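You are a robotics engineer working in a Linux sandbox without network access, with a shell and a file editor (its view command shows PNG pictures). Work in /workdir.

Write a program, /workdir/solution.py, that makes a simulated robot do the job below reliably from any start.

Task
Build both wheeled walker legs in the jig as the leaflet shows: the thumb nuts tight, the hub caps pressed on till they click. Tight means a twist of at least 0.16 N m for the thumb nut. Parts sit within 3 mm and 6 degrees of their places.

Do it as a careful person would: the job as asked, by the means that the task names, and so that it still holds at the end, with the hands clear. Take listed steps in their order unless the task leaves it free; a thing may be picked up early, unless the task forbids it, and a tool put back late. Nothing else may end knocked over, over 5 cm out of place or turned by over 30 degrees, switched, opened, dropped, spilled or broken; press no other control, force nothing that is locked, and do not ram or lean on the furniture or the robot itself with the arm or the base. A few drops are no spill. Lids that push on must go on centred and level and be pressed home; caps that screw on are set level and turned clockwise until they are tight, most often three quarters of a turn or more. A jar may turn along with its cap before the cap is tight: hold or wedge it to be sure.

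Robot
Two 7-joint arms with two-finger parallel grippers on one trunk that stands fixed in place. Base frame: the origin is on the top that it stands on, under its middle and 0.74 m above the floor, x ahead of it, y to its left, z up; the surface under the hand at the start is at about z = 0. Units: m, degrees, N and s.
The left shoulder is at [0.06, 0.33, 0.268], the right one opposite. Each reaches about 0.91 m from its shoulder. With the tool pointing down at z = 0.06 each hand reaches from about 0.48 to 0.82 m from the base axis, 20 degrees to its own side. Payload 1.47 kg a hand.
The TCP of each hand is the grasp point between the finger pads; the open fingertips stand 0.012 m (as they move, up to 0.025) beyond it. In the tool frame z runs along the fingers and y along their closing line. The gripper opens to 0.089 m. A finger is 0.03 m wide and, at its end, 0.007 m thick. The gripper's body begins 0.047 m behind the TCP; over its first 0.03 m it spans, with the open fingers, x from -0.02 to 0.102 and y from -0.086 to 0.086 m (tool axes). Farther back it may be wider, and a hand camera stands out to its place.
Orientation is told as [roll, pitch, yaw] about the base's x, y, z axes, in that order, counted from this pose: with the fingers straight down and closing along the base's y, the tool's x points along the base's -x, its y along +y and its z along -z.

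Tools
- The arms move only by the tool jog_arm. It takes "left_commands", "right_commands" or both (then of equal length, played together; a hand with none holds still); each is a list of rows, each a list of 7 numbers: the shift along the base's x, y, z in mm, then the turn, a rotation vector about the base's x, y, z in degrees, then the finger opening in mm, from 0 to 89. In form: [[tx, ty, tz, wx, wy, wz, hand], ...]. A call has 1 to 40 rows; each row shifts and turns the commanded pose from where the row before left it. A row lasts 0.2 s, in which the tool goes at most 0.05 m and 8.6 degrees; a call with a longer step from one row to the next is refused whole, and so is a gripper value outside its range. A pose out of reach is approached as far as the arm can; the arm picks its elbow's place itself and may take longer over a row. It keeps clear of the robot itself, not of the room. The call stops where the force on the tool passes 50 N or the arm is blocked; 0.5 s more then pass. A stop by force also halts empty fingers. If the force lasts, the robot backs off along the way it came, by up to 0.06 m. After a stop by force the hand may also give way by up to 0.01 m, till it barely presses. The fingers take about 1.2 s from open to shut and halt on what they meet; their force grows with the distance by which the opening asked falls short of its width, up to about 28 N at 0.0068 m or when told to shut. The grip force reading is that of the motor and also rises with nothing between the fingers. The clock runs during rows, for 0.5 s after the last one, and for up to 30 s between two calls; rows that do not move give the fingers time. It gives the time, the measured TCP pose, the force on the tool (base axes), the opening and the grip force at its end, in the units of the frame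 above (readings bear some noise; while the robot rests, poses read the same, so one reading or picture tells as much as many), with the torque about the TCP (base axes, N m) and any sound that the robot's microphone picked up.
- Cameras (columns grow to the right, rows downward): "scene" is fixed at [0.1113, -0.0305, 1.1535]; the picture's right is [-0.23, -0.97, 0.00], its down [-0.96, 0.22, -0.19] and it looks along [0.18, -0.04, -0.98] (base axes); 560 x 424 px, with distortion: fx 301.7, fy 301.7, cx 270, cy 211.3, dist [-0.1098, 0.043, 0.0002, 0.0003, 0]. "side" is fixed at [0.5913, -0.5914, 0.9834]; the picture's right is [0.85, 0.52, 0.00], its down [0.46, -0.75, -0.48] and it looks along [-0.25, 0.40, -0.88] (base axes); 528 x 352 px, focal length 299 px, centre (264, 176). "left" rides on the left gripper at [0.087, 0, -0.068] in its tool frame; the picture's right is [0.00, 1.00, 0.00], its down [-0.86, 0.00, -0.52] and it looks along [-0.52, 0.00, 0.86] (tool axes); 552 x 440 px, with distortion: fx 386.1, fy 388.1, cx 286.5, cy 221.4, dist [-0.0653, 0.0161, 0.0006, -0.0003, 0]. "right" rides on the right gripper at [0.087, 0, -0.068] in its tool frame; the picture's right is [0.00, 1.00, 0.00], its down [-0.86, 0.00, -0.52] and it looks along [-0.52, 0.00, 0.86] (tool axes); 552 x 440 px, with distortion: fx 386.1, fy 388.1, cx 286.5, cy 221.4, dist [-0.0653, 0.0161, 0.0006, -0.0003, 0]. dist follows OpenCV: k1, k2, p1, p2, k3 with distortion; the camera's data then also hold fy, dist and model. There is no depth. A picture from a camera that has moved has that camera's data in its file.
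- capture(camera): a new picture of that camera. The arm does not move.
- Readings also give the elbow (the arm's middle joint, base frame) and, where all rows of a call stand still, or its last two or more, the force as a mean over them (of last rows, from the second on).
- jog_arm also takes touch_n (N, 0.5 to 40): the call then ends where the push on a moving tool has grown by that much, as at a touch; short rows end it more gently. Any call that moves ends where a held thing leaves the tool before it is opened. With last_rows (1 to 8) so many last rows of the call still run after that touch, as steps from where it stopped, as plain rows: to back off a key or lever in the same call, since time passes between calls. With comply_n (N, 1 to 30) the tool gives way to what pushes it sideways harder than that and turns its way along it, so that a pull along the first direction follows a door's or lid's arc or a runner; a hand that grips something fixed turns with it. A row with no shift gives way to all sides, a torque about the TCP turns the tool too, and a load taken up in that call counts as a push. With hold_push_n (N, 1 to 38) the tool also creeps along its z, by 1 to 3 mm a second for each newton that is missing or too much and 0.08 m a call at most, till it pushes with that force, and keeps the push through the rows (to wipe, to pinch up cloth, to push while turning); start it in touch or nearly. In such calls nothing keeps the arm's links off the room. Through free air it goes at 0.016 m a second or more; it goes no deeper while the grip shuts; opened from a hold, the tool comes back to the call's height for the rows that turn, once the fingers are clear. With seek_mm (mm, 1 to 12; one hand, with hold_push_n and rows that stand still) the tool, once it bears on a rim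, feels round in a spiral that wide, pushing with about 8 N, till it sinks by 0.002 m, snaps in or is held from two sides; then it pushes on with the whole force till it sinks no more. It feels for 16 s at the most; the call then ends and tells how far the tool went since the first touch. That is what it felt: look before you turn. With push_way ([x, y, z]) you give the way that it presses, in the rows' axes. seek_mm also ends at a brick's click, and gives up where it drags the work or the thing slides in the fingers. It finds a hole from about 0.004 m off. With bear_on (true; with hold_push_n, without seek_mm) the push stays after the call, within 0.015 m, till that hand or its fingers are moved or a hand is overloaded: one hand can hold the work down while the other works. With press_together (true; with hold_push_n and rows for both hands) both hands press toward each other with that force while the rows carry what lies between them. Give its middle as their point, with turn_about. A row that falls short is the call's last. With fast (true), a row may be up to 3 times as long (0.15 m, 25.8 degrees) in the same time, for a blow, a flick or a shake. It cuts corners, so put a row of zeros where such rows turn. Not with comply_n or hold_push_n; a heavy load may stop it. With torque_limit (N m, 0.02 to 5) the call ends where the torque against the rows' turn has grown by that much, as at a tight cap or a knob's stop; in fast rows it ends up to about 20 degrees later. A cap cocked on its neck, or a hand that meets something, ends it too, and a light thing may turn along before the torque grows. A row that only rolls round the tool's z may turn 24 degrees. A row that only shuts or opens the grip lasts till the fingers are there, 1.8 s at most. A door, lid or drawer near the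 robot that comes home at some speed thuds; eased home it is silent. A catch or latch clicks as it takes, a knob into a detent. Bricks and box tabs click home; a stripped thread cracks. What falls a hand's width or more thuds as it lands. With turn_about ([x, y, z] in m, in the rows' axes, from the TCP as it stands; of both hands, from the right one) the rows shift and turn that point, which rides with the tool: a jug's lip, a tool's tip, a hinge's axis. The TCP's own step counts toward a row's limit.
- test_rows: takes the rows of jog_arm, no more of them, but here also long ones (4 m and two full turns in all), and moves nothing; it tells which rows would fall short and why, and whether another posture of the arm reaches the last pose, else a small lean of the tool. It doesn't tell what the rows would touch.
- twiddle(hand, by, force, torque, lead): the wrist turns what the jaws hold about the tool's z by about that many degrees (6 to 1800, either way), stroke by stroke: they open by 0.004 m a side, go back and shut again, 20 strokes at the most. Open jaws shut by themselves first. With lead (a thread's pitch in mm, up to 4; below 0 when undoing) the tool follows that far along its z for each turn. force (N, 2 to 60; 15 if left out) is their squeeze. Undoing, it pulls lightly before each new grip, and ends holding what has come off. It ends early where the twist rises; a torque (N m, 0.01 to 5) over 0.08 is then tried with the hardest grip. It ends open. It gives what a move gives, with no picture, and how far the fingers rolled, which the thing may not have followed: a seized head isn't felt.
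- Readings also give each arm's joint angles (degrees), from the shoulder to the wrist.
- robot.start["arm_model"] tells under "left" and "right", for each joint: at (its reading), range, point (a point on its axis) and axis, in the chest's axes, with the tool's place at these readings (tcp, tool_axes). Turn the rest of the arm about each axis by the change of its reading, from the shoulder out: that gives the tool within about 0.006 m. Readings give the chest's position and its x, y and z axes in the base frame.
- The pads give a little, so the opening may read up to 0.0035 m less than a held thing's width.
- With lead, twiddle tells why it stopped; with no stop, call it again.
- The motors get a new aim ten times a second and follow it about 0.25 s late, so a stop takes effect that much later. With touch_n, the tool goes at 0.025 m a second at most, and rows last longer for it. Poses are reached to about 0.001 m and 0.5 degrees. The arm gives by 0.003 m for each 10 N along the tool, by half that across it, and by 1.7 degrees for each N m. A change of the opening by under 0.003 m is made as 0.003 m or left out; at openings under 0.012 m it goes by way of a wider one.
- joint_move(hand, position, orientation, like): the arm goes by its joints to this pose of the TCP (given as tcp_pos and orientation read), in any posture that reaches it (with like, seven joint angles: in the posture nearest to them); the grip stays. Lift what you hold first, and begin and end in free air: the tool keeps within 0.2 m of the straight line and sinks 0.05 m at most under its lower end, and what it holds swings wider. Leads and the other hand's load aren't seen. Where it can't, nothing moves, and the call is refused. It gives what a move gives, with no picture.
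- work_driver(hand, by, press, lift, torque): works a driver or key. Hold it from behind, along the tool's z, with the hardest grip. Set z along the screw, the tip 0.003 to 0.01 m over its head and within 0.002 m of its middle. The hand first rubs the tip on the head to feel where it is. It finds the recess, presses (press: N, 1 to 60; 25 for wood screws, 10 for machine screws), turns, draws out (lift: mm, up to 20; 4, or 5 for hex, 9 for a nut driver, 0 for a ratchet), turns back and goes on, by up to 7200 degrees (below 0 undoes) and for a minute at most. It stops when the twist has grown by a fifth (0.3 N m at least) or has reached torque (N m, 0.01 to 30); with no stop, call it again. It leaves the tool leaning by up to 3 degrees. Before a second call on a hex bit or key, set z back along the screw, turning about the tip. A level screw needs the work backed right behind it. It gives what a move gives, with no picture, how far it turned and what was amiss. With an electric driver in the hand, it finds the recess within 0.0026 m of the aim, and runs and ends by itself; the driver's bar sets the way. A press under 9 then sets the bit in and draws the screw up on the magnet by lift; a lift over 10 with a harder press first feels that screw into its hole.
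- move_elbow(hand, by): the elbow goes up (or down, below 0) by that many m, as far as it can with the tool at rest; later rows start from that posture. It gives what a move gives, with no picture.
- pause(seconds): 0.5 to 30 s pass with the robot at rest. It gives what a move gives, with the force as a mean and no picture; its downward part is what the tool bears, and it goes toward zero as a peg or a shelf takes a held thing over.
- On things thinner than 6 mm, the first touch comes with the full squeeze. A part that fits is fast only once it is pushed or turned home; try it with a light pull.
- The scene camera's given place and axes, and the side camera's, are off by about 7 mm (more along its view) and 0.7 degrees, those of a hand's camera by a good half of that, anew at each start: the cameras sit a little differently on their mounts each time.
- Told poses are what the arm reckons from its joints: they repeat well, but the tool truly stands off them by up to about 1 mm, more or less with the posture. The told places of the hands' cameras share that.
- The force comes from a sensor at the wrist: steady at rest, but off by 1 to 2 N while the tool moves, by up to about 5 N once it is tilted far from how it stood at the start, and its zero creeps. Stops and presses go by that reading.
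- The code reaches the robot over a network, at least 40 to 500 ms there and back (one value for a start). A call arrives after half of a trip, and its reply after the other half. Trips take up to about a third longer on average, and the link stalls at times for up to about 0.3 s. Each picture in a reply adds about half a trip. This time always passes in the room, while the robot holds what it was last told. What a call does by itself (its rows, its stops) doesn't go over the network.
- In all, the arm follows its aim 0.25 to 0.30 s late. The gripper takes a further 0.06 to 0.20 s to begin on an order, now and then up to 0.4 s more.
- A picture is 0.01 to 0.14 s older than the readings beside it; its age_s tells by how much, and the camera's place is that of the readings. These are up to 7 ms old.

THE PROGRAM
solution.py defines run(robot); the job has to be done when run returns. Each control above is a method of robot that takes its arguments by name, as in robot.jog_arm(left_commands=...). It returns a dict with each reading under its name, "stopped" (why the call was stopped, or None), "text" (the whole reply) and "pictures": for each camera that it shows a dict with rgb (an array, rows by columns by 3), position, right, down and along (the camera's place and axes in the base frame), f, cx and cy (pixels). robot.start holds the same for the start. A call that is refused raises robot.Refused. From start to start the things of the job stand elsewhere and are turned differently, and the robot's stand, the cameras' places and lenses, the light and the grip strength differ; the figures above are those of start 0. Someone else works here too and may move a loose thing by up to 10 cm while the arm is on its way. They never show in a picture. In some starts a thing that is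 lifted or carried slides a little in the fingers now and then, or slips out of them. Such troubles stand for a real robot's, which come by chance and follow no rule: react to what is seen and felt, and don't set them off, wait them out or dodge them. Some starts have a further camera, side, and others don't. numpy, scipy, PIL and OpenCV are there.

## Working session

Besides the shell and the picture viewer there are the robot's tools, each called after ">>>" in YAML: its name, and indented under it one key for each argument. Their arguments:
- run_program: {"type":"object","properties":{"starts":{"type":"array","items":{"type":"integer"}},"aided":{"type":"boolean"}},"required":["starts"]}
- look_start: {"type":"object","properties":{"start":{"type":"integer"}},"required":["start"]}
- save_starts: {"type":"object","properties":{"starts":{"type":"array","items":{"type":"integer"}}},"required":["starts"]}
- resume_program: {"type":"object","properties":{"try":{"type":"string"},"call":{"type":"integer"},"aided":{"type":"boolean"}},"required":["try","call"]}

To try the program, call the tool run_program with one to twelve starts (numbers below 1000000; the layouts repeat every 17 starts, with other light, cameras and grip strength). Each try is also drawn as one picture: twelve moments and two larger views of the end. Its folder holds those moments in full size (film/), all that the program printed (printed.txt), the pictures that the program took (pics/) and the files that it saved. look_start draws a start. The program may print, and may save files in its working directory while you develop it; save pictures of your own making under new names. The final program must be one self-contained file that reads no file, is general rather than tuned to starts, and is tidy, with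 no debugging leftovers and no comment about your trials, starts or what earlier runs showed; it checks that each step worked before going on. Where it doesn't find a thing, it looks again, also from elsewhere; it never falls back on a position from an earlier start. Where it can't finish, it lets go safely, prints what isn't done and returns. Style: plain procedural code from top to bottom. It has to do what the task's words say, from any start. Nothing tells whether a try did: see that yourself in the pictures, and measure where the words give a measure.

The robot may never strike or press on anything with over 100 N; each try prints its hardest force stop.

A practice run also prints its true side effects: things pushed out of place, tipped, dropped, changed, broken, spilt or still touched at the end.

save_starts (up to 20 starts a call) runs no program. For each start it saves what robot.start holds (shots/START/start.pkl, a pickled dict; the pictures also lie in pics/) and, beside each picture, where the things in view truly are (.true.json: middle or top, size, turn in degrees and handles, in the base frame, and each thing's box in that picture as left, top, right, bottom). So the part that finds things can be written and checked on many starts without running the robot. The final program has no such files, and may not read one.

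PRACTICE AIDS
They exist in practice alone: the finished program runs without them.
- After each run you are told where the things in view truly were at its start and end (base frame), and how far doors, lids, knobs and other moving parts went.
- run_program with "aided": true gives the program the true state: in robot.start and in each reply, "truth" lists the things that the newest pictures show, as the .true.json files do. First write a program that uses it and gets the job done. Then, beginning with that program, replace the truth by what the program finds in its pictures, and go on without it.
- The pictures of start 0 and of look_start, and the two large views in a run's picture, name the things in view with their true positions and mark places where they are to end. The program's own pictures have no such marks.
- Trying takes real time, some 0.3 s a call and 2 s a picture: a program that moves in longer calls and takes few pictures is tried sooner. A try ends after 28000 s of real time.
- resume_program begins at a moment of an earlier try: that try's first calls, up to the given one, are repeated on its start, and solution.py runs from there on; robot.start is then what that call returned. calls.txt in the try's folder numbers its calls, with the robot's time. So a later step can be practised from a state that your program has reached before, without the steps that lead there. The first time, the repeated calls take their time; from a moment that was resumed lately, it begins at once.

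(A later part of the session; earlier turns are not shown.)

```bash
cd /workdir; cat src/a_head.py src/b_arm.py
```

```text
"""Builds two wheeled walker legs in their jig.

The order is the leaflet's, two of each: leg, spacer, bearing, wheel, bearing,
thumb nut, hub cap. Lengths are in metres and angles in degrees unless noted.
"""
from types import SimpleNamespace

import cv2
import numpy as np
from scipy.sparse.csgraph import dijkstra
from scipy.spatial.transform import Rotation

HANDS = ("left", "right")
OTHER = {"left": "right", "right": "left"}
SIDE = {"left": 1.0, "right": -1.0}
UP = np.array([0.0, 0.0, 1.0])
DOWN = np.diag([-1.0, 1.0, -1.0])
STILL = np.zeros(3)
HOVER = 0.185

# The jig and a leg, each about its middle, with x pointing away from the axle.
PLATE = np.array([0.1504, 0.1095, 0.012])
POCKET_Y = 0.072
AXLE_X, AXLE_TOP = -0.115, 0.090
HOLES_X = np.arange(5) * 0.025 - 0.015
PEG_PITCH, PEG_SEAT = 0.058, 0.020

# The table's edges, from the middle of the jig, which is screwed to it; walls stand at all but the near one.
TABLE_NEAR, TABLE_FAR, TABLE_SIDE = -0.44, 0.40, 0.632

# How many there are, radius, height, width at the grip, and how far over its foot the fingertips take it.
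PARTS = {
    "leg": SimpleNamespace(count=2, radius=0.016, height=0.028, width=0.0254, hold=0.005),
    "spacer": SimpleNamespace(count=2, radius=0.008, height=0.012, width=0.016, hold=0.003),
    "bearing": SimpleNamespace(count=4, radius=0.011, height=0.007, width=0.022, hold=0.0012),
    "wheel": SimpleNamespace(count=2, radius=0.0625, height=0.036, width=0.046, hold=0.023),
    "nut": SimpleNamespace(count=2, radius=0.013, height=0.0126, width=0.026, hold=0.0035),
    "cap": SimpleNamespace(count=2, radius=0.023, height=0.026, width=0.046, hold=0.008),
    "board": SimpleNamespace(count=2, radius=0.0275, height=0.012),
}

# The leaflet's steps, each with the height at which the part's foot ends.
STEPS = [("leg", 0.012), ("spacer", 0.040), ("bearing", 0.052), ("wheel", 0.053),
         ("bearing", 0.083), ("nut", 0.090), ("cap", 0.083)]

# What is known of the robot and the room; filled in by run().
world = SimpleNamespace()


class Thing(SimpleNamespace):
    """A record that equals only itself."""
    __eq__, __ne__, __hash__ = object.__eq__, object.__ne__, object.__hash__


class Stuck(Exception):
    """The job cannot go on."""


class Dropped(Exception):
    """The held part has left the fingers."""


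def spin(degrees):
    """The matrix of a turn about the vertical."""
    c, s = np.cos(np.radians(degrees)), np.sin(np.radians(degrees))
    return np.array([[c, -s, 0], [s, c, 0], [0, 0, 1]])


def turn(vector):
    """The matrix of a rotation vector in radians."""
    return Rotation.from_rotvec(vector).as_matrix()


def wrap(degrees):
    return (degrees + 180.0) % 360.0 - 180.0


def apart(a, b):
    """The distance between two points as seen from above."""
    return float(np.hypot(a[0] - b[0], a[1] - b[1]))


def at_height(p, z):
    return np.array([p[0], p[1], z])


def new_thing(kind, p, yaw=0.0):
    """A thing on the table: p is the middle of its foot."""
    return Thing(kind=kind, p=np.array(p, float), yaw=float(yaw), built=False)


def on_thing(thing, points):
    """Points given in a thing's own axes, in the base frame."""
    return np.asarray(points, float) @ spin(thing.yaw).T + thing.p


def seen_from(thing, points):
    """Points given in the base frame, in a thing's own axes."""
    return (np.asarray(points, float) - thing.p) @ spin(thing.yaw)


# ---------------------------------------------------------------- the arms' shape

SHOULDER = {hand: np.array([0.06, 0.33 * SIDE[hand], 0.268]) for hand in HANDS}
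SIGNS = {"left": np.array([-1.0, 1, -1, 1, -1, 1, -1]), "right": np.ones(7)}
LINK_STEP = np.array([[0, 0, 0], [0, 0, 0], [0, 0, 0.293], [0.0525, 0, 0],
                      [-0.0775, 0, 0.3425], [0, 0, 0], [-0.076, 0, 0.097]])
LOW = np.array([-175.0, -116, -175, -3, -175, -95, -175])
HIGH = np.array([175.0, 118, 175, 181, 175, 178, 175])

# Link, two ends and radius, for the right arm; the left one is its mirror image.
CAPSULES = [
    (0, (0, 0, -0.24), (0, 0, -0.06), 0.064), (0, (0, -0.012, 0), (0, 0, 0), 0.060),
    (1, (0, 0.078, 0), (0, 0.072, 0.13), 0.054), (1, (0, 0, 0.13), (0, 0, 0.23), 0.056),
    (2, (0, 0, -0.06), (0.0525, 0.025, 0), 0.054),
    (3, (0, 0.025, 0), (0, -0.074, 0), 0.052), (3, (0, -0.074, 0), (-0.0775, -0.068, 0.085), 0.050),
    (3, (-0.0775, 0, 0.085), (-0.0775, 0, 0.18), 0.050),
    (4, (0, -0.02, -0.14), (0, -0.062, -0.07), 0.034), (4, (0, -0.062, -0.07), (0, -0.06, 0), 0.034),
    (5, (0, -0.05, 0), (0, 0.018, 0), 0.046), (5, (0, 0.01, 0), (-0.076, 0, -0.015), 0.046),
    (5, (-0.076, 0, -0.015), (-0.076, 0, 0.11), 0.044),
]
# The mast of the overhead camera, between the arms.
MAST = [((0, 0, 0.02), (0, 0, 0.05), 0.050), ((0.01, 0, 0.097), (-0.085, 0, 0.097), 0.034),
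        ((0.03, -0.014, 0.098), (0.064, -0.014, 0.098), 0.011), ((0.03, 0.014, 0.098), (0.064, 0.014, 0.098), 0.011),
        ((0, 0, 0.10), (-0.17, 0, 0.76), 0.028), ((-0.12, -0.04, 0.81), (-0.12, 0.04, 0.81), 0.065)]


def chain(a, b, radius):
    """Balls (x, y, z, radius) that fill a capsule."""
    a, b = np.array(a, float), np.array(b, float)
    count = 2 + int(np.linalg.norm(b - a) / (0.8 * radius))
    return [(*(a + (b - a) * t), radius) for t in np.linspace(0, 1, count)]


LINK_BALLS = np.array([(link, *ball) for link, *capsule in CAPSULES for ball in chain(*capsule)])
MAST_BALLS = np.array([ball for capsule in MAST for ball in chain(*capsule)])


def tip_depth(opening):
    """How far the fingertips stand beyond the TCP."""
    return float(np.interp(opening, [0, 0.008, 0.018, 0.036, 0.046, 0.060, 0.075, 0.089],
                           [0.0242, 0.0249, 0.0253, 0.0245, 0.0233, 0.0210, 0.0173, 0.0121]))


def gripper_balls(opening):
    """The fingers, the gripper's body and its camera as balls in the tool frame."""
    tip, half = tip_depth(opening), opening / 2
    balls = [(0.093, 0, -0.085, 0.026), (0.095, 0, -0.105, 0.024), (0.055, 0, -0.11, 0.020),
             (-0.045, 0, -0.11, 0.034)]
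    for s in (-1, 1):
        balls += [(x, s * (half + 0.0035), tip - back, 0.0045)
                  for x in (-0.011, 0, 0.011) for back in (0.0045, 0.013)]
        balls += [(x, s * (half + 0.006), tip - back, 0.009) for x in (-0.007, 0.007) for back in (0.026, 0.040)]
        balls += [(0, s * (half + 0.016), tip - 0.056, 0.018), (0, s * (0.040 + 0.3 * opening), -0.062, 0.021),
                  (0, s * 0.02, -0.071, 0.024), (0, s * 0.045, -0.09, 0.025), (0, s * 0.02, -0.11, 0.040)]
    return np.array(balls)


def link_frames(hand, joints):
    """Origins and axes of the seven links and the tool, for each row of joint angles."""
    q = np.radians(np.atleast_2d(joints)) * SIGNS[hand]
    p, R = np.tile(SHOULDER[hand], (len(q), 1)), np.tile(np.eye(3), (len(q), 1, 1))
    origins, axes = np.empty((len(q), 8, 3)), np.empty((len(q), 8, 3, 3))
    for i in range(7):
        p = p + R @ LINK_STEP[i]
        c, s = np.cos(q[:, i, None]), np.sin(q[:, i, None])
        x, y, z = R[:, :, 0], R[:, :, 1], R[:, :, 2]
        R = np.stack([c * x - s * z, y, s * x + c * z] if i % 2 else [c * x + s * y, c * y - s * x, z], 2)
        origins[:, i], axes[:, i] = p, R
    origins[:, 7], axes[:, 7] = p + 0.1498 * R[:, :, 2], R * [-1, -1, 1]
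    return origins, axes


def jacobian(hand, origins, axes):
    pivots = np.stack([axes[:, i, :, 1 if i % 2 else 2] for i in range(7)], 1) * SIGNS[hand][:, None]
    return np.concatenate([np.cross(pivots, origins[:, 7:] - origins[:, :7]), 0.25 * pivots], 2).transpose(0, 2, 1)


def solve_joints(hand, p, R, seeds, rounds=25):
    """Joint angles for tool poses, each near its seed, and which of them were found."""
    q = np.array(np.atleast_2d(seeds), float)
    for k in range(rounds + 1):
        origins, axes = link_frames(hand, q)
        twist = Rotation.from_matrix(R @ axes[:, 7].transpose(0, 2, 1)).as_rotvec()
        error = np.hstack([p - origins[:, 7], 0.25 * twist])
        size = np.linalg.norm(error, axis=1)
        if k == rounds or size.max() < 1e-5:
            break
        J = jacobian(hand, origins, axes)
        damping = (1e-6 + 0.05 * size[:, None, None] ** 2) * np.eye(6)
        step = J.transpose(0, 2, 1) @ np.linalg.solve(J @ J.transpose(0, 2, 1) + damping, error[:, :, None])
        q += np.degrees(step[:, :, 0])
        q[:, ::2] = wrap(q[:, ::2])
        q[:, 1::2] = np.clip(q[:, 1::2], LOW[1::2], HIGH[1::2])
    return q, (size < 3e-4) & (q >= LOW).all(1) & (q <= HIGH).all(1)


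def part_balls(kind):
    """A part as balls in its own axes."""
    if kind == "leg":
        return np.array(chain((-0.12, 0, 0.014), (0.12, 0, 0.014), 0.018)
                        + chain((AXLE_X, 0, 0.04), (AXLE_X, 0, 0.085), 0.008))
    if kind == "wheel":
        return np.array([(*p, 0.016) for p in circle(0.0465, 0.016, 16)] + [(0, 0, 0.02, 0.02)])
    return np.array([(0, 0, PARTS[kind].height / 2, PARTS[kind].radius)])


def laden(hand):
    return world.grip is not None and world.grip.hand == hand


def arm_balls(hand, joints, with_load=True):
    """Centres, radii and link numbers of the balls that cover an arm and what it holds."""
    origins, axes = link_frames(hand, joints)
    tool = gripper_balls(world.opening[hand])
    if with_load and laden(hand):
        load = part_balls(world.grip.thing.kind)
        tool = np.vstack([tool, np.c_[load[:, :3] @ world.grip.axes.T + world.grip.at, load[:, 3]]])
    link = np.r_[LINK_BALLS[:, 0], np.full(len(tool), 7)].astype(int)
    local = np.vstack([LINK_BALLS[:, 1:4] * [1, SIGNS[hand][0], 1], tool[:, :3]])
    centres = origins[:, link] + np.einsum("nbij,bj->nbi", axes[:, link], local)
    return centres, np.r_[LINK_BALLS[:, 4], tool[:, 3]], link


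# ---------------------------------------------------------------- keeping clear

def ball_gap(centres, radii, others, other_radii):
    """For each set of balls, the least gap to the other balls."""
    a, b = centres.astype(np.float32), others.astype(np.float32)
    square = (a * a).sum(-1)[..., :, None] + (b * b).sum(-1)[..., None, :] - 2 * a @ np.swapaxes(b, -1, -2)
    return ((np.sqrt(np.maximum(square, 0)) - other_radii.astype(np.float32)).min(-1) - radii).min(-1)


def room_gap(centres, radii):
    """For each set of balls, the least gap to the walls, the leaflet and the mast."""
    gap = np.minimum(TABLE_SIDE - np.abs(centres[..., 1] - world.jig.p[1]), TABLE_FAR + world.jig.p[0] - centres[..., 0])
    x, y, z = np.moveaxis(seen_from(world.leaflet, centres), -1, 0)
    over, beside = np.maximum(0.587 * z - 0.81 * x, z - 0.27), np.abs(y) - world.leaflet.half_width
    leaflet = np.hypot(np.maximum(over, 0), np.maximum(beside, 0)) + np.minimum(np.maximum(over, beside), 0)
    gap = (np.minimum(gap, leaflet) - radii).min(-1)
    return np.minimum(gap, ball_gap(centres, radii, MAST_BALLS[:, :3], MAST_BALLS[:, 3]))


def footprints(things):
    """Rows of x, y, yaw, half length, half width, corner radius and top for what stands on the table."""
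    jig = world.jig
    rows = [(*jig.p[:2], jig.yaw, *PLATE[:2], 0, PLATE[2])]
    rows += [(*on_thing(jig, (x, y, 0))[:2], jig.yaw, 0.024, 0.028, 0, 0.026)
             for x in (-0.123, 0.123) for y in (-POCKET_Y, POCKET_Y)]
    for thing in things:
        x, y, z = thing.p
        if thing.kind == "board":
            rows.append((x, y, thing.yaw, 0.085, 0.0275, 0, 0.012))
            rows += [(*on_thing(thing, (k * PEG_PITCH, 0, 0))[:2], 0, 0, 0, 0.004, 0.026) for k in (-1, 0, 1)]
        elif thing.kind == "leg":
            rows.append((x, y, thing.yaw, 0.135, 0.016, 0, z + 0.028))
            rows.append((*on_thing(thing, (AXLE_X, 0, 0))[:2], 0, 0, 0, 0.004, z + AXLE_TOP))
        else:
            rows.append((x, y, 0, 0, 0, PARTS[thing.kind].radius, z + PARTS[thing.kind].height))
    return np.array(rows)


def table_gap(centres, radii, prints):
    """For each set of balls, the least gap to the footprints."""
    dx, dy = centres[..., 0, None] - prints[:, 0], centres[..., 1, None] - prints[:, 1]
    c, s = np.cos(np.radians(prints[:, 2])), np.sin(np.radians(prints[:, 2]))
    u, v = np.abs(c * dx + s * dy) - prints[:, 3], np.abs(c * dy - s * dx) - prints[:, 4]
    aside = np.hypot(np.maximum(u, 0), np.maximum(v, 0)) + np.minimum(np.maximum(u, v), 0) - prints[:, 5]
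    over = centres[..., 2, None] - prints[:, 6]
    gap = np.hypot(np.maximum(aside, 0), np.maximum(over, 0)) + np.minimum(np.maximum(aside, over), 0)
    return (gap.min(-1) - radii).min(-1)


def arm_gap(hand, joints, others=(), aloft=False):
    """For each posture, the least gap to the room, to itself and to the other arm in the given postures.

    With aloft its load counts too, and the whole hand has to stay above all that stands on the table.
    """
    centres, radii, link = arm_balls(hand, joints, with_load=aloft)
    moving = np.arange(len(link)) > np.flatnonzero(link == 0)[-3]
    gap = room_gap(centres[:, moving], radii[moving])
    for near, far in ((link <= 1, link >= 4), (link == 2, link >= 5), ((link == 3) | (link == 4), link == 7)):
        own = ball_gap(centres[:, near], radii[near], centres[:, far], radii[far])
        gap = np.minimum(gap, 2 * own + 0.012)
    high = (link >= 2) & ((link < 5) | aloft)
    gap = np.minimum(gap, (centres[:, high, 2] - radii[high]).min(1) - 0.108)
    theirs, their_radii, their_link = arm_balls(OTHER[hand], others if len(others) else np.zeros(7))
    fixed = (their_link == 0) | (len(others) > 0)
    for posture in theirs:
        gap = np.minimum(gap, ball_gap(centres, radii, posture[fixed], their_radii[fixed]))
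    return gap


# ---------------------------------------------------------------- readings and straight moves

def tool_axes(yaw, tilt=0.0):
    """Tool axes with the fingers down, tilted about their closing line and then turned."""
    return Rotation.from_euler("yz", [tilt, yaw], degrees=True).as_matrix() @ DOWN


def tcp(hand):
    return np.array(world.now[hand + "_tcp_pos"], float)


def axes_of(hand):
    return Rotation.from_euler("xyz", world.now[hand + "_orientation"], degrees=True).as_matrix() @ DOWN


def joints_of(hand):
    return np.array(world.now[hand + "_joint angles"], float)


def width_of(hand):
    return float(world.now[hand + "_gripper_width"])


def force_on(hand):
    return np.array(world.now[hand + "_wrist_force"], float)


def holds(hand, kind):
    return -0.004 < width_of(hand) - PARTS[kind].width < 0.003


def call(name, **arguments):
    """Makes a call of the robot, keeps its readings and sees that what is held is still there."""
    world.now = getattr(world.robot, name)(**arguments)
    world.heard += world.now["text"].lower()
    if world.grip and ("left the tool" in str(world.now["stopped"]) or not holds(world.grip.hand, world.grip.thing.kind)):
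        raise Dropped
    return world.now


def jog(hand, rows, **options):
    """Plays rows of (shift, turn) or (shift, turn, opening); tells why it stopped, if it did."""
    commands = []
    for shift, twist, *opening in rows:
        if opening:
            world.opening[hand] = opening[0]
        commands.append([float(v) for v in (*shift * 1000, *twist, world.opening[hand] * 1000)])
    return call("jog_arm", **{hand + "_commands": commands}, **options)["stopped"]


def rolls(degrees):
    """Rows that turn the tool clockwise about the vertical."""
    count = int(np.ceil(abs(degrees) / 23))
    return [(STILL, -UP * degrees / count) for _ in range(count)]


def twist_to(hand, R):
    return Rotation.from_matrix(R @ axes_of(hand).T).as_rotvec(degrees=True)


def move_by(hand, shift, twist, step, **options):
    count = int(np.clip(np.ceil(max(np.linalg.norm(shift) / step, np.linalg.norm(twist) / 6)), 1, 40))
    return jog(hand, [(shift / count, twist / count)] * count, **options)


def glide(hand, p, R=None, step=0.025, **options):
    """Moves the tool along a straight line."""
    return move_by(hand, p - tcp(hand), STILL if R is None else twist_to(hand, R), step, **options)


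def lower(hand, z, step, force):
    """Lowers the tool until it meets something; tells whether it got down to z."""
    return not glide(hand, at_height(tcp(hand), z), step=step, touch_n=force)


def set_fingers(hand, opening):
    world.opening[hand] = float(np.clip(opening, 0, 0.089))
    if abs(width_of(hand) - world.opening[hand]) > 0.0015:
        jog(hand, [(STILL, STILL)])


def rise(hand, z=HOVER):
    if tcp(hand)[2] < z - 0.001:
        glide(hand, at_height(tcp(hand), z))


# ---------------------------------------------------------------- choosing postures and ways

def slack_of(joints, wrist_room=16):
    """For each posture, how far it is from the joints' limits; the last joint needs more room."""
    return (np.minimum(joints - LOW, HIGH - joints) - np.eye(7)[6] * wrist_room).min(1)


def choose_posture(hand, poses, top=None, rolling=0, backing=0.0):
    """The best of the tool poses (position, axes, penalty), and the joint angles to reach it with.

    With top, the arm is to come straight down on the pose from that height, and the angles are those up there.
    The tool is to have room to roll by so many degrees either way, and to back away from its camera by so much.
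    """
    places, turns, penalties = (np.array(column) for column in zip(*poses))
    now, rng = joints_of(hand), world.rng
    pick = rng.integers(len(poses), size=420)
    seeds = rng.uniform(LOW, HIGH, (len(pick), 7))
    seeds[:300] = now + rng.normal(size=(300, 7)) * [35, 20, 35, 20, 35, 20, 100]
    seeds[150:300, 4] += 180 * rng.integers(2, size=150)
    best = None
    for spread in (14.0, 6.0, 0.0):
        q, found = solve_joints(hand, places[pick], turns[pick], seeds)
        q, pick = q[found], pick[found]
        if not len(q):
            break
        passed, smooth = [q], np.ones(len(q), bool)
        lift = UP * np.maximum((top or 0) - places[pick, 2:], 0)
        back = -backing * turns[pick, :, 0]
        for shift in [0.3 * lift] + [0.68 * lift + back] * (backing > 0) + [0.65 * lift, lift] if top else ():
            q, found = solve_joints(hand, places[pick] + shift, turns[pick], q, 6)
            smooth &= found & (np.abs(q - passed[-1]).max(1) < 35)
            passed.append(q)
        rolled = [passed[0] + np.eye(7)[6] * angle for angle in (-30, 30) if rolling]
        gap = np.min([arm_gap(hand, posture) for posture in passed + rolled], 0)
        slack = np.min([slack_of(posture, 16 + min(rolling, 90)) for posture in passed], 0)
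        ease = np.min([np.linalg.svd(jacobian(hand, *link_frames(hand, posture)), compute_uv=False)[:, -1]
                       for posture in passed], 0)
        cost = (penalties[pick] + (np.abs(q - now) * [1, 1, 1, 0.5, 0.7, 0.5, 0.2]).sum(1) / 150
                + 8 * np.clip(1 - gap / 0.055, 0, None) ** 2 + 3 * np.clip(1 - slack / 20, 0, None) ** 2
                + 4 * np.clip(1 - ease / 0.09, 0, None) ** 2 + 3 * (q[:, 5] < 0) + (q[:, 2] / 80) ** 2)
        fits = smooth & (gap > 0.012) & (slack > 4) & (ease > 0.02) & (arm_gap(hand, q, aloft=True) > 0.006)
        for barred in world.barred[hand]:
            fits &= np.abs(q - barred)[:, :5].max(1) > 30
        order = np.argsort(cost + 50 * ~fits)[:12]
        if fits[order[0]] and (best is None or cost[order[0]] < best.cost):
            k = order[0]
            best = SimpleNamespace(hand=hand, cost=cost[k], joints=q[k], p=places[pick[k]], R=turns[pick[k]],
                                   backing=backing)
        parents = rng.choice(order, 110)
        seeds = q[parents] + rng.normal(size=(110, 7)) * spread
        pick = np.where(rng.random(110) < 0.3, rng.integers(len(poses), size=110), pick[parents])
    return best


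def between(a, b):
    return np.linspace(a, b, 2 + int(np.abs(b - a).max() / 3))


def find_way(hand, goal, others):
    """Postures that lead from the present one to the goal, with straight joint moves between them."""
    start = joints_of(hand)
    ends = arm_gap(hand, [start, goal], others, aloft=True)
    lean = 110 if not laden(hand) else 40 if start[5] * goal[5] > 0 and abs(start[4] - goal[4]) < 150 else 90
    upright = min(np.cos(np.radians(lean)), -link_frames(hand, [start, goal])[1][:, 7, 2, 2].max() - 0.05)

    def free(q, margin):
        from_ends = np.stack([np.abs(q - end).max(1) for end in (start, goal)], 1)
        needed = np.minimum(margin, (ends - 0.003 + from_ends * 0.0004).min(1))
        return (arm_gap(hand, q, others, aloft=True) > needed) & (-link_frames(hand, q)[1][:, 7, 2, 2] > upright)

    if free(between(start, goal), 0.028).all():
        return [start, goal]
    for margin, spread in ((0.028, 25), (0.022, 45), (0.014, 70)):
        nodes = start + world.rng.random((700, 1)) * (goal - start)
        nodes += world.rng.normal(size=(700, 7)) * spread * world.rng.uniform(0.3, 1.2, (700, 1))
        origins, axes = link_frames(hand, nodes[:350])
        yaws = np.degrees(np.arctan2(-axes[:, 7, 1, 0], -axes[:, 7, 0, 0]))
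        places = np.maximum(origins[:, 7], [-1, -1, HOVER + 0.02])
        nodes[:350] = solve_joints(hand, places, np.array([tool_axes(yaw) for yaw in yaws]), nodes[:350], 10)[0]
        nodes = nodes[((nodes > LOW + 5) & (nodes < HIGH - 5)).all(1)]
        nodes = np.vstack([start, goal, nodes[free(nodes, margin + 0.006)][:160]])
        lengths = np.linalg.norm((nodes[:, None] - nodes) * [1, 1, 1, 0.8, 0.6, 0.6, 0.3], axis=2) + 15
        checked = set()
        for _ in range(250):
            before = dijkstra(lengths, indices=0, return_predecessors=True)[1]
            if before[1] < 0:
                break
            way = [1]
            while way[0] != 0:
                way.insert(0, before[way[0]])
            for a, b in zip(way, way[1:]):
                if (a, b) not in checked and not free(between(nodes[a], nodes[b]), margin).all():
                    lengths[a, b] = lengths[b, a] = 0
                    break
                checked.add((a, b))
            else:
                return list(nodes[way])
    return None


def follow(hand, way):
    """Takes the arm along a way, in pieces over which the tool goes nearly straight."""
    for a, b in zip(way, way[1:]):
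        path = link_frames(hand, np.linspace(a, b, 21))[0][:, 7]
        bow = np.linalg.norm(path - np.linspace(path[0], path[-1], 21), axis=1).max()
        sag = min(path[0, 2], path[-1, 2]) - path[:, 2].min()
        for q in np.linspace(a, b, 2 + int(max(bow / 0.13, sag / 0.03)))[1:]:
            origins, axes = link_frames(hand, q)
            angles = Rotation.from_matrix(axes[0, 7] @ DOWN).as_euler("xyz", degrees=True)
            try:
                reply = call("joint_move", hand=hand, position=origins[0, 7].tolist(),
                             orientation=angles.tolist(), like=q.tolist())
            except world.robot.Refused:
                log("REFUSED", hand, np.round(q))
                return False
            if reply["stopped"] or np.abs(joints_of(hand) - q).max() > 25:
                log("OFF", hand, np.round(q), joints_of(hand), reply["stopped"])
                return False
    return True


def make_room(hand, busy):
    """Parks an arm where it is clear of the other arm's postures."""
    rng, now = world.rng, joints_of(hand)
    rise(hand)
    places = rng.uniform([0.15, 0.12, 0.22], [0.62, 0.62, 0.45], (500, 3)) * [1, SIDE[hand], 1]
    turns = np.array([tool_axes(yaw) for yaw in rng.uniform(-180, 180, 500)])
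    q, found = solve_joints(hand, places, turns, now + rng.normal(size=(500, 7)) * [40, 20, 40, 20, 30, 20, 20])
    q = q[found & ((q > LOW + 12) & (q < HIGH - 12)).all(1)]
    q = q[arm_gap(hand, q, aloft=True) > 0.03]
    centres, radii, link = arm_balls(hand, q)
    theirs, their_radii, _ = arm_balls(OTHER[hand], busy)
    moving = link > 0
    away = np.min([ball_gap(centres[:, moving], radii[moving], posture, their_radii) for posture in theirs], 0)
    cost = (np.abs(q - now)[:, :6].sum(1) / 200 + 8 * np.clip(1 - away / 0.16, 0, None) ** 2
            + 3 * np.clip(1 - arm_gap(hand, q) / 0.06, 0, None))
    for goal in q[np.argsort(cost)[:4]]:
        way = find_way(hand, goal, [joints_of(OTHER[hand])])
        if way and follow(hand, way):
            return True
    return False


def travel(plan, rolling=0):
    """Brings the arm into a planned posture, with the other arm out of its way and of a roll by so many degrees."""
    hand, other = plan.hand, OTHER[plan.hand]
    rise(hand)
    for _ in range(3):
        way = find_way(hand, plan.joints, ())
        if way is None:
            break
        below = solve_joints(hand, plan.p, plan.R, plan.joints)[0]
        busy = np.vstack([between(a, b)[::4] for a, b in zip(way, way[1:])]
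                         + [below + np.eye(7)[6] * angle for angle in range(-rolling, rolling, 30)] + [plan.joints, below])
        centres, radii, _ = arm_balls(hand, busy)
        theirs, their_radii, link = arm_balls(other, joints_of(other))
        if ball_gap(centres, radii, theirs[0, link > 0], their_radii[link > 0]).min() < 0.07:
            make_room(other, busy)
        way = find_way(hand, plan.joints, [joints_of(other)])
        if way and arm_gap(hand, busy[-2:], [joints_of(other)]).min() > 0.008 and follow(hand, way):
            return True
    world.barred[hand].append(plan.joints)
    return False
```

```bash
cd /workdir; cat src/c_vision.py src/d_find.py
```

```text
# ---------------------------------------------------------------- pictures

CAMERA_AT = np.array([0.0866, 0.0, -0.068])
CAMERA_AXES = np.array([[0, -0.8562, -0.5166], [1, 0, 0], [0, -0.5166, 0.8562]])
CAMERA_AXES /= np.linalg.norm(CAMERA_AXES, axis=0)

# Weights on the logarithms of red, green and blue.
RED, YELLOW, BLUE = np.array([1.0, -1, 0]), np.array([0.5, 0.5, -1]), np.array([-1.0, 0, 1])
BRIGHT, WHITE = np.ones(3) / 3, np.array([0.0, 0, 1])


def circle(radius, z, count=40):
    a = np.arange(count) * 2 * np.pi / count
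    return np.c_[radius * np.cos(a), radius * np.sin(a), np.full(count, z)]


def lathe(*rings):
    return np.vstack([circle(radius, z) for radius, z in rings])


def box(x0, x1, y0, y1, z0, z1):
    return np.array([[x, y, z] for x in (x0, x1) for y in (y0, y1) for z in (z0, z1)], float)


def jig_blocks():
    """The corners of the twelve red blocks, each with its lead-in towards the leg."""
    def block(inner, sign, a, b, order):
        profile = [(0, 0.012), (0.0108, 0.012), (0.0108, 0.0258), (0.0028, 0.0258), (0, 0.0219)]
        return np.array([[inner + sign * u, w, z] for u, z in profile for w in (a, b)])[:, order]

    blocks = []
    for y in (-POCKET_Y, POCKET_Y):
        for s in (-1, 1):
            blocks.append(block(y + s * 0.0169, s, -0.1296, -0.0999, [1, 0, 2]))
            blocks.append(block(y + s * 0.0149, s, 0.1113, 0.1329, [1, 0, 2]))
        blocks.append(block(-0.1357, -1, y - 0.0119, y + 0.0119, [0, 1, 2]))
        blocks.append(block(0.1360, 1, y - 0.0098, y + 0.0098, [0, 1, 2]))
    return blocks


# Each look is a list of convex shapes, with the tint that is stronger inside than outside.
LOOKS = {
    "jig": [(box(-PLATE[0], PLATE[0], -PLATE[1], PLATE[1], 0, PLATE[2]), -BLUE)] + [(b, RED) for b in jig_blocks()],
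    "leg": [(circle(0.0034, 0.0266, 16) + [x, 0, 0], -BRIGHT) for x in HOLES_X],
    "spacer": [(lathe((0.0079, 0), (0.0079, 0.012)), None), (circle(0.0045, 0.012), -BRIGHT)],
    "bearing": [(circle(0.0093, 0.007), RED), (circle(0.0064, 0.007), -RED)],
    "wheel": [(circle(0.0506, 0.0248, 80), -BRIGHT), (circle(0.005, 0.0305), -BRIGHT)],
    "nut": [(lathe((0.0128, 0.003), (0.0128, 0.0126)), YELLOW), (circle(0.0041, 0.0126), -BRIGHT)],
    "cap": [(lathe((0.023, 0), (0.0229, 0.0224), (0.0219, 0.024)), BLUE)],
    "board": [(box(-0.085, 0.085, -0.0275, 0.0275, 0, 0.012), -BLUE)],
    "leaflet": [(np.array([[x, y, z] for x, z in ((0, 0.002), (0.188, 0.265)) for y in (-0.21, 0.21)]), BRIGHT)],
}


def project(view, points):
    """The pixels of points in the base frame."""
    local = (np.asarray(points) - view.p) @ view.R
    depth = np.maximum(local[..., 2], 1e-3)
    x, y, k = np.clip(local[..., 0] / depth, -3, 3), np.clip(local[..., 1] / depth, -3, 3), view.dist
    r2 = x * x + y * y
    gain = 1 + r2 * (k[0] + r2 * k[1])
    return view.centre + view.focal * np.stack([x * gain + 2 * k[2] * x * y + k[3] * (r2 + 2 * x * x),
                                                y * gain + k[2] * (r2 + 2 * y * y) + 2 * k[3] * x * y], -1)


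def pixels(image, uv, outside=0.0):
    uv = np.asarray(uv, np.float32)
    grid = uv if uv.ndim == 3 else uv.reshape(1, -1, 2)
    values = cv2.remap(image, grid[..., 0], grid[..., 1], cv2.INTER_LINEAR, borderValue=(outside,) * 3)
    return values if uv.ndim == 3 else values[0]


def mounted(view, mount):
    """The view with its camera placed on the tool by the given correction."""
    return SimpleNamespace(**{**vars(view), "p": view.tool_p + view.tool_R @ (CAMERA_AT + mount[:3]),
                              "R": view.tool_R @ CAMERA_AXES @ turn(mount[3:])})


def robot_mask(view, hand):
    """1 where the robot does not stand in the picture's way."""
    clear = np.ones(view.rgb.shape[:2], np.uint8)
    clear[:3], clear[-3:], clear[:, :3], clear[:, -3:] = 0, 0, 0, 0
    balls = [MAST_BALLS[(np.linalg.norm(MAST_BALLS[:, :3] - view.p, axis=1) > 0.2) | (hand in HANDS)]]
    for arm in HANDS:
        centres, radii, link = arm_balls(arm, joints_of(arm), with_load=False)
        balls.append(np.c_[centres[0], radii][(link < 5) | (arm != hand)])
    sphere = lathe((0.55, -0.9), (0.9, -0.55), (1.05, 0), (0.9, 0.55), (0.55, 0.9))[::3]
    shapes = [ball[:3] + sphere * ball[3] for ball in np.vstack(balls)]
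    if hand in HANDS:
        half, tip = width_of(hand) / 2, tip_depth(width_of(hand))
        for s in (-1, 1):
            for reach, front, back in ((0.009, 0.002, -0.02), (0.015, -0.016, -0.045), (0.04, -0.034, -0.06)):
                finger = box(-0.0175, 0.0175, s * (half - 0.002), s * (half + reach), tip + back, tip + front)
                shapes.append(finger @ view.tool_R.T + view.tool_p)
    for shape in shapes:
        shape = shape[(shape - view.p) @ view.R[:, 2] > 0.02]
        if len(shape) > 3:
            cv2.fillConvexPoly(clear, cv2.convexHull(project(view, shape).round().astype(np.int32)), 0)
    return clear.astype(np.float32)


def make_view(picture, camera):
    """A picture with its camera's place, taken at the present readings."""
    axes = Rotation.from_matrix(np.array([picture["right"], picture["down"], picture["along"]], float).T)
    view = SimpleNamespace(
        rgb=cv2.GaussianBlur(np.asarray(picture["rgb"], np.float32), (0, 0), 0.6), camera=camera,
        p=np.array(picture["position"], float), R=axes.as_matrix(),
        focal=np.array([picture["f"], picture.get("fy", picture["f"])]),
        centre=np.array([picture["cx"], picture["cy"]]), dist=np.array(picture.get("dist", np.zeros(5))))
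    if camera in HANDS:
        view.tool_p, view.tool_R = tcp(camera), view.R @ CAMERA_AXES.T
        view = mounted(view, world.mount[camera])
    view.clear = robot_mask(view, camera)
    return view


def look(hand):
    call("pause", seconds=0.5)
    return make_view(world.robot.capture(camera=hand)["pictures"][hand], hand)


# ---------------------------------------------------------------- fitting outlines to edges

def outline(view, corners):
    """Points along a convex shape's outline, as weights on its corners, and their outward normals."""
    uv = project(view, corners)
    first = cv2.convexHull(uv.astype(np.float32), returnPoints=False)[:, 0]
    second = np.roll(first, -1)
    sides = uv[second] - uv[first]
    lengths = np.linalg.norm(sides, axis=1) + 1e-9
    ends = np.cumsum(lengths)
    along = np.linspace(0, ends[-1], int(np.clip(ends[-1] / 2.5, 16, 120)), endpoint=False)
    side = np.minimum(np.searchsorted(ends, along, "right"), len(first) - 1)
    share = ((ends[side] - along) / lengths[side])[:, None]
    pick = np.eye(len(corners))
    weights = share * pick[first[side]] + (1 - share) * pick[second[side]]
    return weights, np.c_[sides[side, 1], -sides[side, 0]] / lengths[side, None]


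def find_edges(view, uv, normals, tint, reach):
    """Where the tint falls off along each normal, in pixels; by how much; and whether that is in view."""
    steps = np.arange(-reach - 2, reach + 2.01, 0.5)
    line = uv[:, None] + steps[:, None] * normals[:, None]
    rgb = pixels(view.rgb, line)
    log = np.log(rgb + 4)
    fall = log[:, 2:-6] - log[:, 6:-2]
    fall = np.linalg.norm(fall, axis=2) if tint is None else fall @ tint
    best = np.argmax(fall * (1 - 0.4 * (steps[4:-4] / reach) ** 2), 1)
    rows = np.arange(len(uv))
    across = rgb[rows[:, None], best[:, None] + np.arange(9)]
    jump = across[:, 0] - across[:, -1]
    inside = np.einsum("nkc,nc->nk", across - across[:, -1:], jump) / (np.sum(jump * jump, 1)[:, None] + 1e-6)
    offsets = steps[best] + 0.5 * (np.clip(inside, 0, 1).sum(1) - 0.5)
    return offsets, fall[rows, best], pixels(view.clear, line).min(1) > 0.99


def fit(scene, start, spread, reaches):
    """Fits numbers so that the shapes which scene(numbers) lists as (view, corners, tint) lie on their edges.

    Gives the numbers, and for each shape the share of its outline that is in view and the share found there.
    """
    start, spread = np.array(start, float), np.array(spread, float)
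    x = start.copy()
    for reach in reaches:
        marks, in_view = [], []
        for view, corners, tint in scene(x):
            weights, normals = outline(view, corners)
            uv = project(view, weights @ corners)
            offsets, strength, seen = find_edges(view, uv, normals, tint, reach)
            keep = seen & (strength > 0.07)
            marks.append((weights[keep], normals[keep], (uv + offsets[:, None] * normals)[keep]))
            in_view.append((seen.mean(), max(seen.sum(), 1)))

        def misses(numbers):
            return [np.sum((project(view, weights @ corners) - edges) * normals, 1) if len(edges) else np.zeros(0)
                    for (view, corners, _), (weights, normals, edges) in zip(scene(numbers), marks)]

        miss = np.concatenate(misses(x))
        slopes = np.array([np.concatenate(misses(x + 1e-3 * nudge)) - miss for nudge in np.diag(spread)]).T * 1e3
        step = np.zeros(len(x))
        for _ in range(6):
            trust = 4 / (1 + ((miss + slopes @ step) / (0.22 * reach)) ** 2)
            step = -np.linalg.solve(slopes.T @ (slopes * trust[:, None]) + np.eye(len(x)),
                                    slopes.T @ (trust * miss) + (x - start) / spread)
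        x = x + spread * step
    found = [np.sum(np.abs(miss) < 0.9) / count for miss, (_, count) in zip(misses(x), in_view)]
    return x, np.array([share for share, _ in in_view]), np.array(found)


def refine(views, thing, shapes=None, reaches=(8, 4, 2.5, 2), rise_spread=1e-6):
    """The thing fitted to the views, with the share of its outline that was found as its match."""
    shapes = LOOKS[thing.kind] if shapes is None else shapes

    def scene(x):
        placed = [(corners @ spin(x[3]).T + x[:3], tint) for corners, tint in shapes]
        return [(view, corners, tint) for view in views for corners, tint in placed]

    turned = thing.kind in ("jig", "leg", "board", "leaflet")
    x, seen, found = fit(scene, [*thing.p, thing.yaw], [0.005, 0.005, rise_spread, 3 if turned else 1e-6], reaches)
    fitted = new_thing(thing.kind, x[:3], x[3])
    fitted.seen, fitted.match = seen.mean(), float(seen @ found / max(seen.sum(), 1e-6))
    return fitted


# ---------------------------------------------------------------- spotting things in a picture

CELL = 0.0015


def ring_probes(inner, outer, tint, scale, count=12):
    return [(a[:2], b[:2], tint / scale) for a, b in zip(circle(inner, 0, count), circle(outer, 0, count))]


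def border_probes(half_x, half_y, margin, tint, scale):
    probes = []
    for s in (-1, 1):
        probes += [((x, s * (half_y - margin)), (x, s * (half_y + margin)), tint / scale)
                   for x in np.linspace(margin - half_x, half_x - margin, 6)]
        probes += [((s * (half_x - margin), y), (s * (half_x + margin), y), tint / scale)
                   for y in np.linspace(margin - half_y, half_y - margin, 4)]
    return probes


def leg_probes():
    holes = [((x, 0), (x + s * 0.009, 0), -BRIGHT / 0.5) for x in HOLES_X for s in (-1, 1)]
    return holes + [((x, s * 0.007), (x, s * 0.034), -BRIGHT / 0.3) for x in (-0.128, -0.102, 0.122) for s in (-1, 1)]


def jig_probes():
    middles = [block.mean(0)[:2] for block in jig_blocks()]
    blocks = [(m, (np.sign(m[0]) * 0.085, m[1]), RED / 0.35) for m in middles]
    return border_probes(*PLATE[:2], 0.014, -BLUE, 0.35) + 2 * blocks


# The height at which a thing is sought, its possible yaws, and pairs of points of which the first has more of a tint.
PROBES = {
    "jig": (0.020, np.arange(-16, 17, 2), jig_probes()),
    "board": (0.012, np.arange(0, 180, 5), border_probes(0.085, 0.0275, 0.009, -BLUE, 0.5)),
    "leg": (0.0266, np.arange(0, 360, 3), leg_probes()),
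    "wheel": (0.025, [0], ring_probes(0.042, 0.056, -BRIGHT, 0.5, 24)),
    "cap": (0.022, [0], ring_probes(0.015, 0.040, BLUE, 0.5)),
    "nut": (0.011, [0], ring_probes(0.009, 0.022, YELLOW, 0.5) + ring_probes(0, 0.009, -BRIGHT, 0.4, 4)),
    "bearing": (0.007, [0], ring_probes(0.0078, 0.0145, RED, 0.2) + ring_probes(0.0078, 0.003, RED, 0.2, 8)),
    "spacer": (0.012, [0], ring_probes(0.006, 0.014, WHITE, 0.2) + ring_probes(0.006, 0, WHITE, 0.4, 6)),
}


def in_plain_view(view, points):
    """Whether points are in the picture, near enough, not seen at a flat angle and not behind the robot."""
    rays = points - view.p
    distance = np.linalg.norm(rays, axis=-1)
    steep = (-rays[..., 2] > 0.55 * distance) & (rays @ view.R[:, 2] > 0.6 * distance)
    return steep & (pixels(view.clear, project(view, points)) > 0.99)


def spot(view, kind, foot=0.0, least=0.6, area=None):
    """Places in a picture that look like a kind of thing standing at a height, best first.

    area is the (lowest, highest) x and y of the thing's middle; else all that the camera sees is searched.
    """
    height, yaws, probes = PROBES[kind]
    margin = int(max(np.linalg.norm(point) for probe in probes for point in probe[:2]) / CELL) + 2
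    if area is None:
        coarse = np.dstack([*np.mgrid[-0.3:1.0:0.02, -1.0:1.0:0.02], np.full((65, 100), foot + height)])
        seen = coarse[in_plain_view(view, coarse)][:, :2]
        if not len(seen):
            return []
        area = seen.min(0) - 0.02, seen.max(0) + 0.02
    xs, ys = (low + CELL * np.arange(-margin, margin + (high - low) / CELL) for low, high in zip(*area))
    points = np.dstack([*np.meshgrid(xs, ys, indexing="ij"), np.full((len(xs), len(ys)), foot + height)])
    log = np.log(pixels(view.rgb, project(view, points)) + 4)
    plain = in_plain_view(view, points)
    tints = {tuple(tint): np.where(plain, log @ tint, np.nan).astype(np.float32) for _, _, tint in probes}

    def shifted(tint, point, yaw):
        i, j = margin + np.round(spin(yaw)[:2, :2] @ point / CELL).astype(int)
        return tints[tuple(tint)][i:i + len(xs) - 2 * margin, j:j + len(ys) - 2 * margin]

    best = np.zeros((len(xs) - 2 * margin, len(ys) - 2 * margin), np.float32)
    best_yaw = best.copy()
    for yaw in yaws:
        total, count = np.zeros_like(best), np.zeros_like(best)
        for inside, outside, tint in probes:
            contrast = np.clip(shifted(tint, inside, yaw) - shifted(tint, outside, yaw), -1, 1)
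            known = contrast == contrast
            np.add(total, contrast, out=total, where=known)
            count += known
        score = cv2.GaussianBlur(total / np.maximum(count, (0.4 if kind == "jig" else 0.9) * len(probes)), (0, 0), 0.7)
        best_yaw[score > best], best = yaw, np.maximum(best, score)
    things = []
    while best.max() > least and len(things) < 6:
        i, j = np.unravel_index(np.argmax(best), best.shape)
        things.append(new_thing(kind, (xs[i + margin], ys[j + margin], foot), best_yaw[i, j]))
        things[-1].score = float(best[i, j])
        cv2.circle(best, (int(j), int(i)), int(0.6 * margin), 0, -1)
    return things


def find_jig(views):
    """The jig, from the picture that shows it best."""
    area = [0.1, -0.4], [0.7, 0.4]
    seen = [(jig.score + 0.1 * (view.camera in HANDS), k, jig)
            for k, view in enumerate(views) for jig in spot(view, "jig", least=0.8, area=area)[:1]]
    if not seen:
        return None
    _, k, jig = max(seen)
    if views[k].camera in HANDS:
        jig = refine(views[k:k + 1], jig, reaches=(12, 8, 4, 2.5), rise_spread=0.006)
    return new_thing("jig", at_height(jig.p, 0), jig.yaw)


# ---------------------------------------------------------------- knowing where things lie

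def loose(kind):
    return [thing for thing in world.things if thing.kind == kind and not thing.built]


def missing(kind):
    return PARTS[kind].count - sum(thing.kind == kind for thing in world.things)


def over_jig(points, margin=0.0):
    return (np.abs(seen_from(world.jig, points)[..., :2]) < PLATE[:2] + margin).all(-1)


def on_table(points, margin=0.0):
    """Whether points lie over the table, and not over the leaflet or the robot's feet."""
    x, y, _ = np.moveaxis(points - world.jig.p, -1, 0)
    inside = (x > TABLE_NEAR + margin) & (x < TABLE_FAR - margin) & (np.abs(y) < TABLE_SIDE - margin)
    u, v, _ = np.moveaxis(seen_from(world.leaflet, points), -1, 0)
    inside &= (u < -margin) | (np.abs(v) > 0.21 + margin)
    for foot, radius in ((SHOULDER["left"], 0.06), (SHOULDER["right"], 0.06), (np.zeros(3), 0.04)):
        inside &= np.linalg.norm((points - foot)[..., :2], axis=-1) > radius + margin
    return inside


def behind_leaflet(view, points):
    """Whether the leaflet stands between the camera and points."""
    way = view.p + np.linspace(0.3, 1, 15).reshape(-1, *[1] * np.ndim(points)) * (points - view.p)
    x, y, z = np.moveaxis(seen_from(world.leaflet, way), -1, 0)
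    return ((np.abs(y) < 0.215) & (z < 0.27) & (0.587 * z < 0.81 * x + 0.005)).any(0)


def rim_of(thing, margin=0.0):
    """Points round a thing, at its top."""
    part, half = PARTS[thing.kind], {"leg": 0.12, "board": 0.06}.get(thing.kind, 0)
    ring = circle(part.radius + margin, part.height, 12)
    return on_thing(thing, ring + np.sign(ring) * [half, 0, 0])


def shows(view, thing):
    rim = rim_of(thing, 0.006)
    return in_plain_view(view, rim).all() and not behind_leaflet(view, rim).any()


def sightings(view, kind, foot, area=None):
    """The things of a kind that a hand's picture shows beyond doubt."""
    things = []
    for guess in spot(view, kind, foot, 0.72, area):
        if on_table(guess.p) and not behind_leaflet(view, guess.p):
            thing = refine([view], guess)
            if thing.match > (0.85 if kind == "leg" else 0.6) and thing.seen > 0.7:
                things.append(thing)
    return things


def support(p):
    """The height of the table, or of the jig or a board, at a place."""
    on_board = any((np.abs(seen_from(board, p)[:2]) < (0.085, 0.0275)).all() for board in loose("board"))
    return PLATE[2] if on_board or over_jig(p) else 0.0


def strays(view, kind):
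    """Small things of a kind that lie anywhere and are not known yet."""
    known = [thing.p + UP * PARTS[thing.kind].height / 2 for thing in world.things
             if thing.kind not in ("board", "leg") and (thing.built or thing.kind != "wheel")]
    found = []
    for foot in (PLATE[2], 0.0):
        for thing in sightings(view, kind, foot):
            middle = thing.p + UP * PARTS[kind].height / 2
            ray = (middle - view.p) / np.linalg.norm(middle - view.p)
            if support(thing.p) == foot and all(np.linalg.norm(np.cross(p - middle, ray)) > 0.012 for p in known):
                known.append(middle)
                found.append(thing)
    return sorted(found, key=lambda thing: -thing.match)


def notice(view, but=None):
    """Brings the list of things up to date with a hand's picture, but for the kind that the hand holds."""
    for kind in ("board", "leg", "wheel", "cap", "nut", "bearing", "spacer"):
        fresh = []
        if kind == but or (not loose(kind) and missing(kind) == 0):
            continue
        if kind in ("bearing", "spacer"):
            pegs = [on_thing(board, (k * PEG_PITCH, 0, PEG_SEAT)) for board in loose("board") for k in (-1, 0, 1)]
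            for peg in pegs:
                fresh += sightings(view, kind, PEG_SEAT, (peg[:2] - 0.008, peg[:2] + 0.008))[:1]
        else:
            fresh = [thing for thing in sightings(view, kind, 0.0) if not over_jig(thing.p)]
        for thing in loose(kind):
            if any(apart(thing.p, other.p) < 2 * PARTS[kind].radius for other in fresh):
                world.things.remove(thing)
            elif shows(view, thing):
                again = refine([view], thing)
                if again.match > 0.45:
                    thing.p, thing.yaw = again.p, again.yaw
                else:
                    world.things.remove(thing)
                    world.lost_at[kind] = thing.p
        world.things += fresh
        for thing in loose(kind)[:max(-missing(kind), 0)]:
            world.things.remove(thing)
        if kind in world.lost_at and kind not in ("board", "leg", "wheel") and missing(kind) > 0:
            world.things += strays(view, kind)[:missing(kind)]


# ---------------------------------------------------------------- looking round

def best_plan(hands, poses, **options):
    plans = [choose_posture(hand, poses, **options) for hand in hands]
    return min((plan for plan in plans if plan), key=lambda plan: plan.cost, default=None)


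def calibrate(hand):
    """Finds how the camera sits on a hand from views of the jig all round, and gives those views."""
    views = []
    set_fingers(hand, 0.089)
    for z, first in ((HOVER, 0), (0.09, 60)):
        for yaw in range(first, 360, 120):
            poses = [(on_thing(world.jig, (x, y, z)), tool_axes(yaw + more), 20 * abs(x + 0.04) + abs(more) / 15)
                     for x in (-0.04, -0.01, 0.02) for y in (-0.02, 0.02) for more in (-30, -15, 0, 15, 30)]
            plan = choose_posture(hand, poses, top=HOVER)
            if plan and travel(plan) and not glide(hand, plan.p, plan.R):
                views.append(look(hand))
    rise(hand)
    if len(views) < 3:
        raise Stuck(f"the {hand} hand cannot look at the jig")

    def scene(x):
        placed = [(corners @ spin(x[8]).T + [x[6], x[7], 0], tint) for corners, tint in LOOKS["jig"]]
        return [(moved, corners, tint) for moved in (mounted(view, x[:6]) for view in views) for corners, tint in placed]

    spread = [0.006] * 3 + [0.012] * 3 + [0.006, 0.006, 1.0]
    x, seen, found = fit(scene, [*np.zeros(6), *world.jig.p[:2], world.jig.yaw], spread, (20, 14, 9, 5, 3, 2, 2))
    if seen @ found < 0.6 * seen.sum():
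        raise Stuck(f"the {hand} camera's views do not fit the jig")
    world.mount[hand], world.jig = x[:6], new_thing("jig", (x[6], x[7], 0), x[8])
    return [mounted(view, x[:6]) for view in views]


def find_leaflet():
    """Looks at the leaflet behind the jig, which until then counts as wide enough to cover any place of it."""
    middle = on_thing(world.leaflet, (0.1, 0, 0.13))
    for _ in range(2):
        poses = []
        for p in on_thing(world.jig, world.rng.uniform([-0.15, -0.15, 0.26], [0.0, 0.15, 0.42], (60, 3))):
            x, y, z = middle - p
            tilt = 24 - np.degrees(np.arctan2(np.hypot(x, y), -z))
            poses.append((p, tool_axes(np.degrees(np.arctan2(y, x)), tilt), 10 * abs(y) + 30 * max(0.4 - np.hypot(x, z), 0)))
        plan = best_plan(HANDS, poses)
        if plan and travel(plan):
            view = look(plan.hand)
            guesses = [new_thing("leaflet", on_thing(world.jig, (x, y, 0)))
                       for x in (0.175, 0.195) for y in np.arange(-0.1, 0.11, 0.02)]
            fits = [refine([view], guess, reaches=(14, 8, 4, 2.5)) for guess in guesses]
            leaflet = max(fits, key=lambda leaflet: leaflet.match * leaflet.seen)
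            log("leaflet", sorted({(round(f.p[1], 2), round(f.match, 2), round(f.seen, 2)) for f in fits}, key=lambda r: -r[1] * r[2])[:5], [t["centre"] for t in DEV.truth if "leaflet" in t["name"]])
            rivals = [other for other in fits if apart(other.p, leaflet.p) > 0.02]
            if leaflet.match * leaflet.seen > max([0.4] + [other.match * other.seen + 0.04 for other in rivals]):
                world.leaflet, leaflet.half_width = leaflet, 0.222
                return


def survey(kinds, views, near=None, rounds=18):
    """Looks at the parts of the table that the views show least, until no thing of these kinds is missing."""
    grid = np.dstack([*np.mgrid[-0.42:0.4:0.03, -0.6:0.61:0.03], np.zeros((28, 41))]).reshape(-1, 3) + world.jig.p
    grid = grid[on_table(grid, 0.01)]
    if near is None:
        x, y, _ = (grid - world.jig.p).T
        likely = np.exp(-(x / 0.3) ** 4 - (y / 0.55) ** 4) * ~over_jig(grid) + 0.01
    else:
        likely = np.exp(-np.sum((grid - near)[:, :2] ** 2, 1) / 0.15 ** 2) + 0.02
    stands = [(at_height(p, z), tool_axes(yaw)) for p in grid[::7] for z in (0.22, 0.29) for yaw in range(0, 360, 30)]
    aims = np.array([p - R[:, 0] * 0.3 * (p[2] - 0.15) for p, R in stands])
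    covers = np.exp(-(np.sum((aims[:, None] - grid)[..., :2] ** 2, 2) / 0.15 ** 2) ** 2)
    for _ in range(rounds):
        sought = [kind for kind in kinds if missing(kind) > 0]
        if not sought:
            return
        ring = circle(0.09 if {"leg", "board", "wheel"} & set(sought) else 0.03, 0.02, 8) + grid[:, None]
        times = sum((in_plain_view(view, ring) & ~behind_leaflet(view, ring)).all(1) for view in views)
        gain = covers @ (likely * 0.1 ** times)
        gain /= gain.max()
        plan = None
        for least in (0.75, 0.45, 0.2):
            good = np.flatnonzero(gain > least)
            plan = plan or best_plan(HANDS, [(*stands[k], 8 * (1 - gain[k])) for k in good])
        if plan is None:
            return
        likely = likely * (1 - 0.5 * np.exp(-np.sum((grid - plan.p)[:, :2] ** 2, 1) / 0.12 ** 2))
        set_fingers(plan.hand, 0.089)
        if travel(plan):
            views.append(look(plan.hand))
            notice(views[-1])
```

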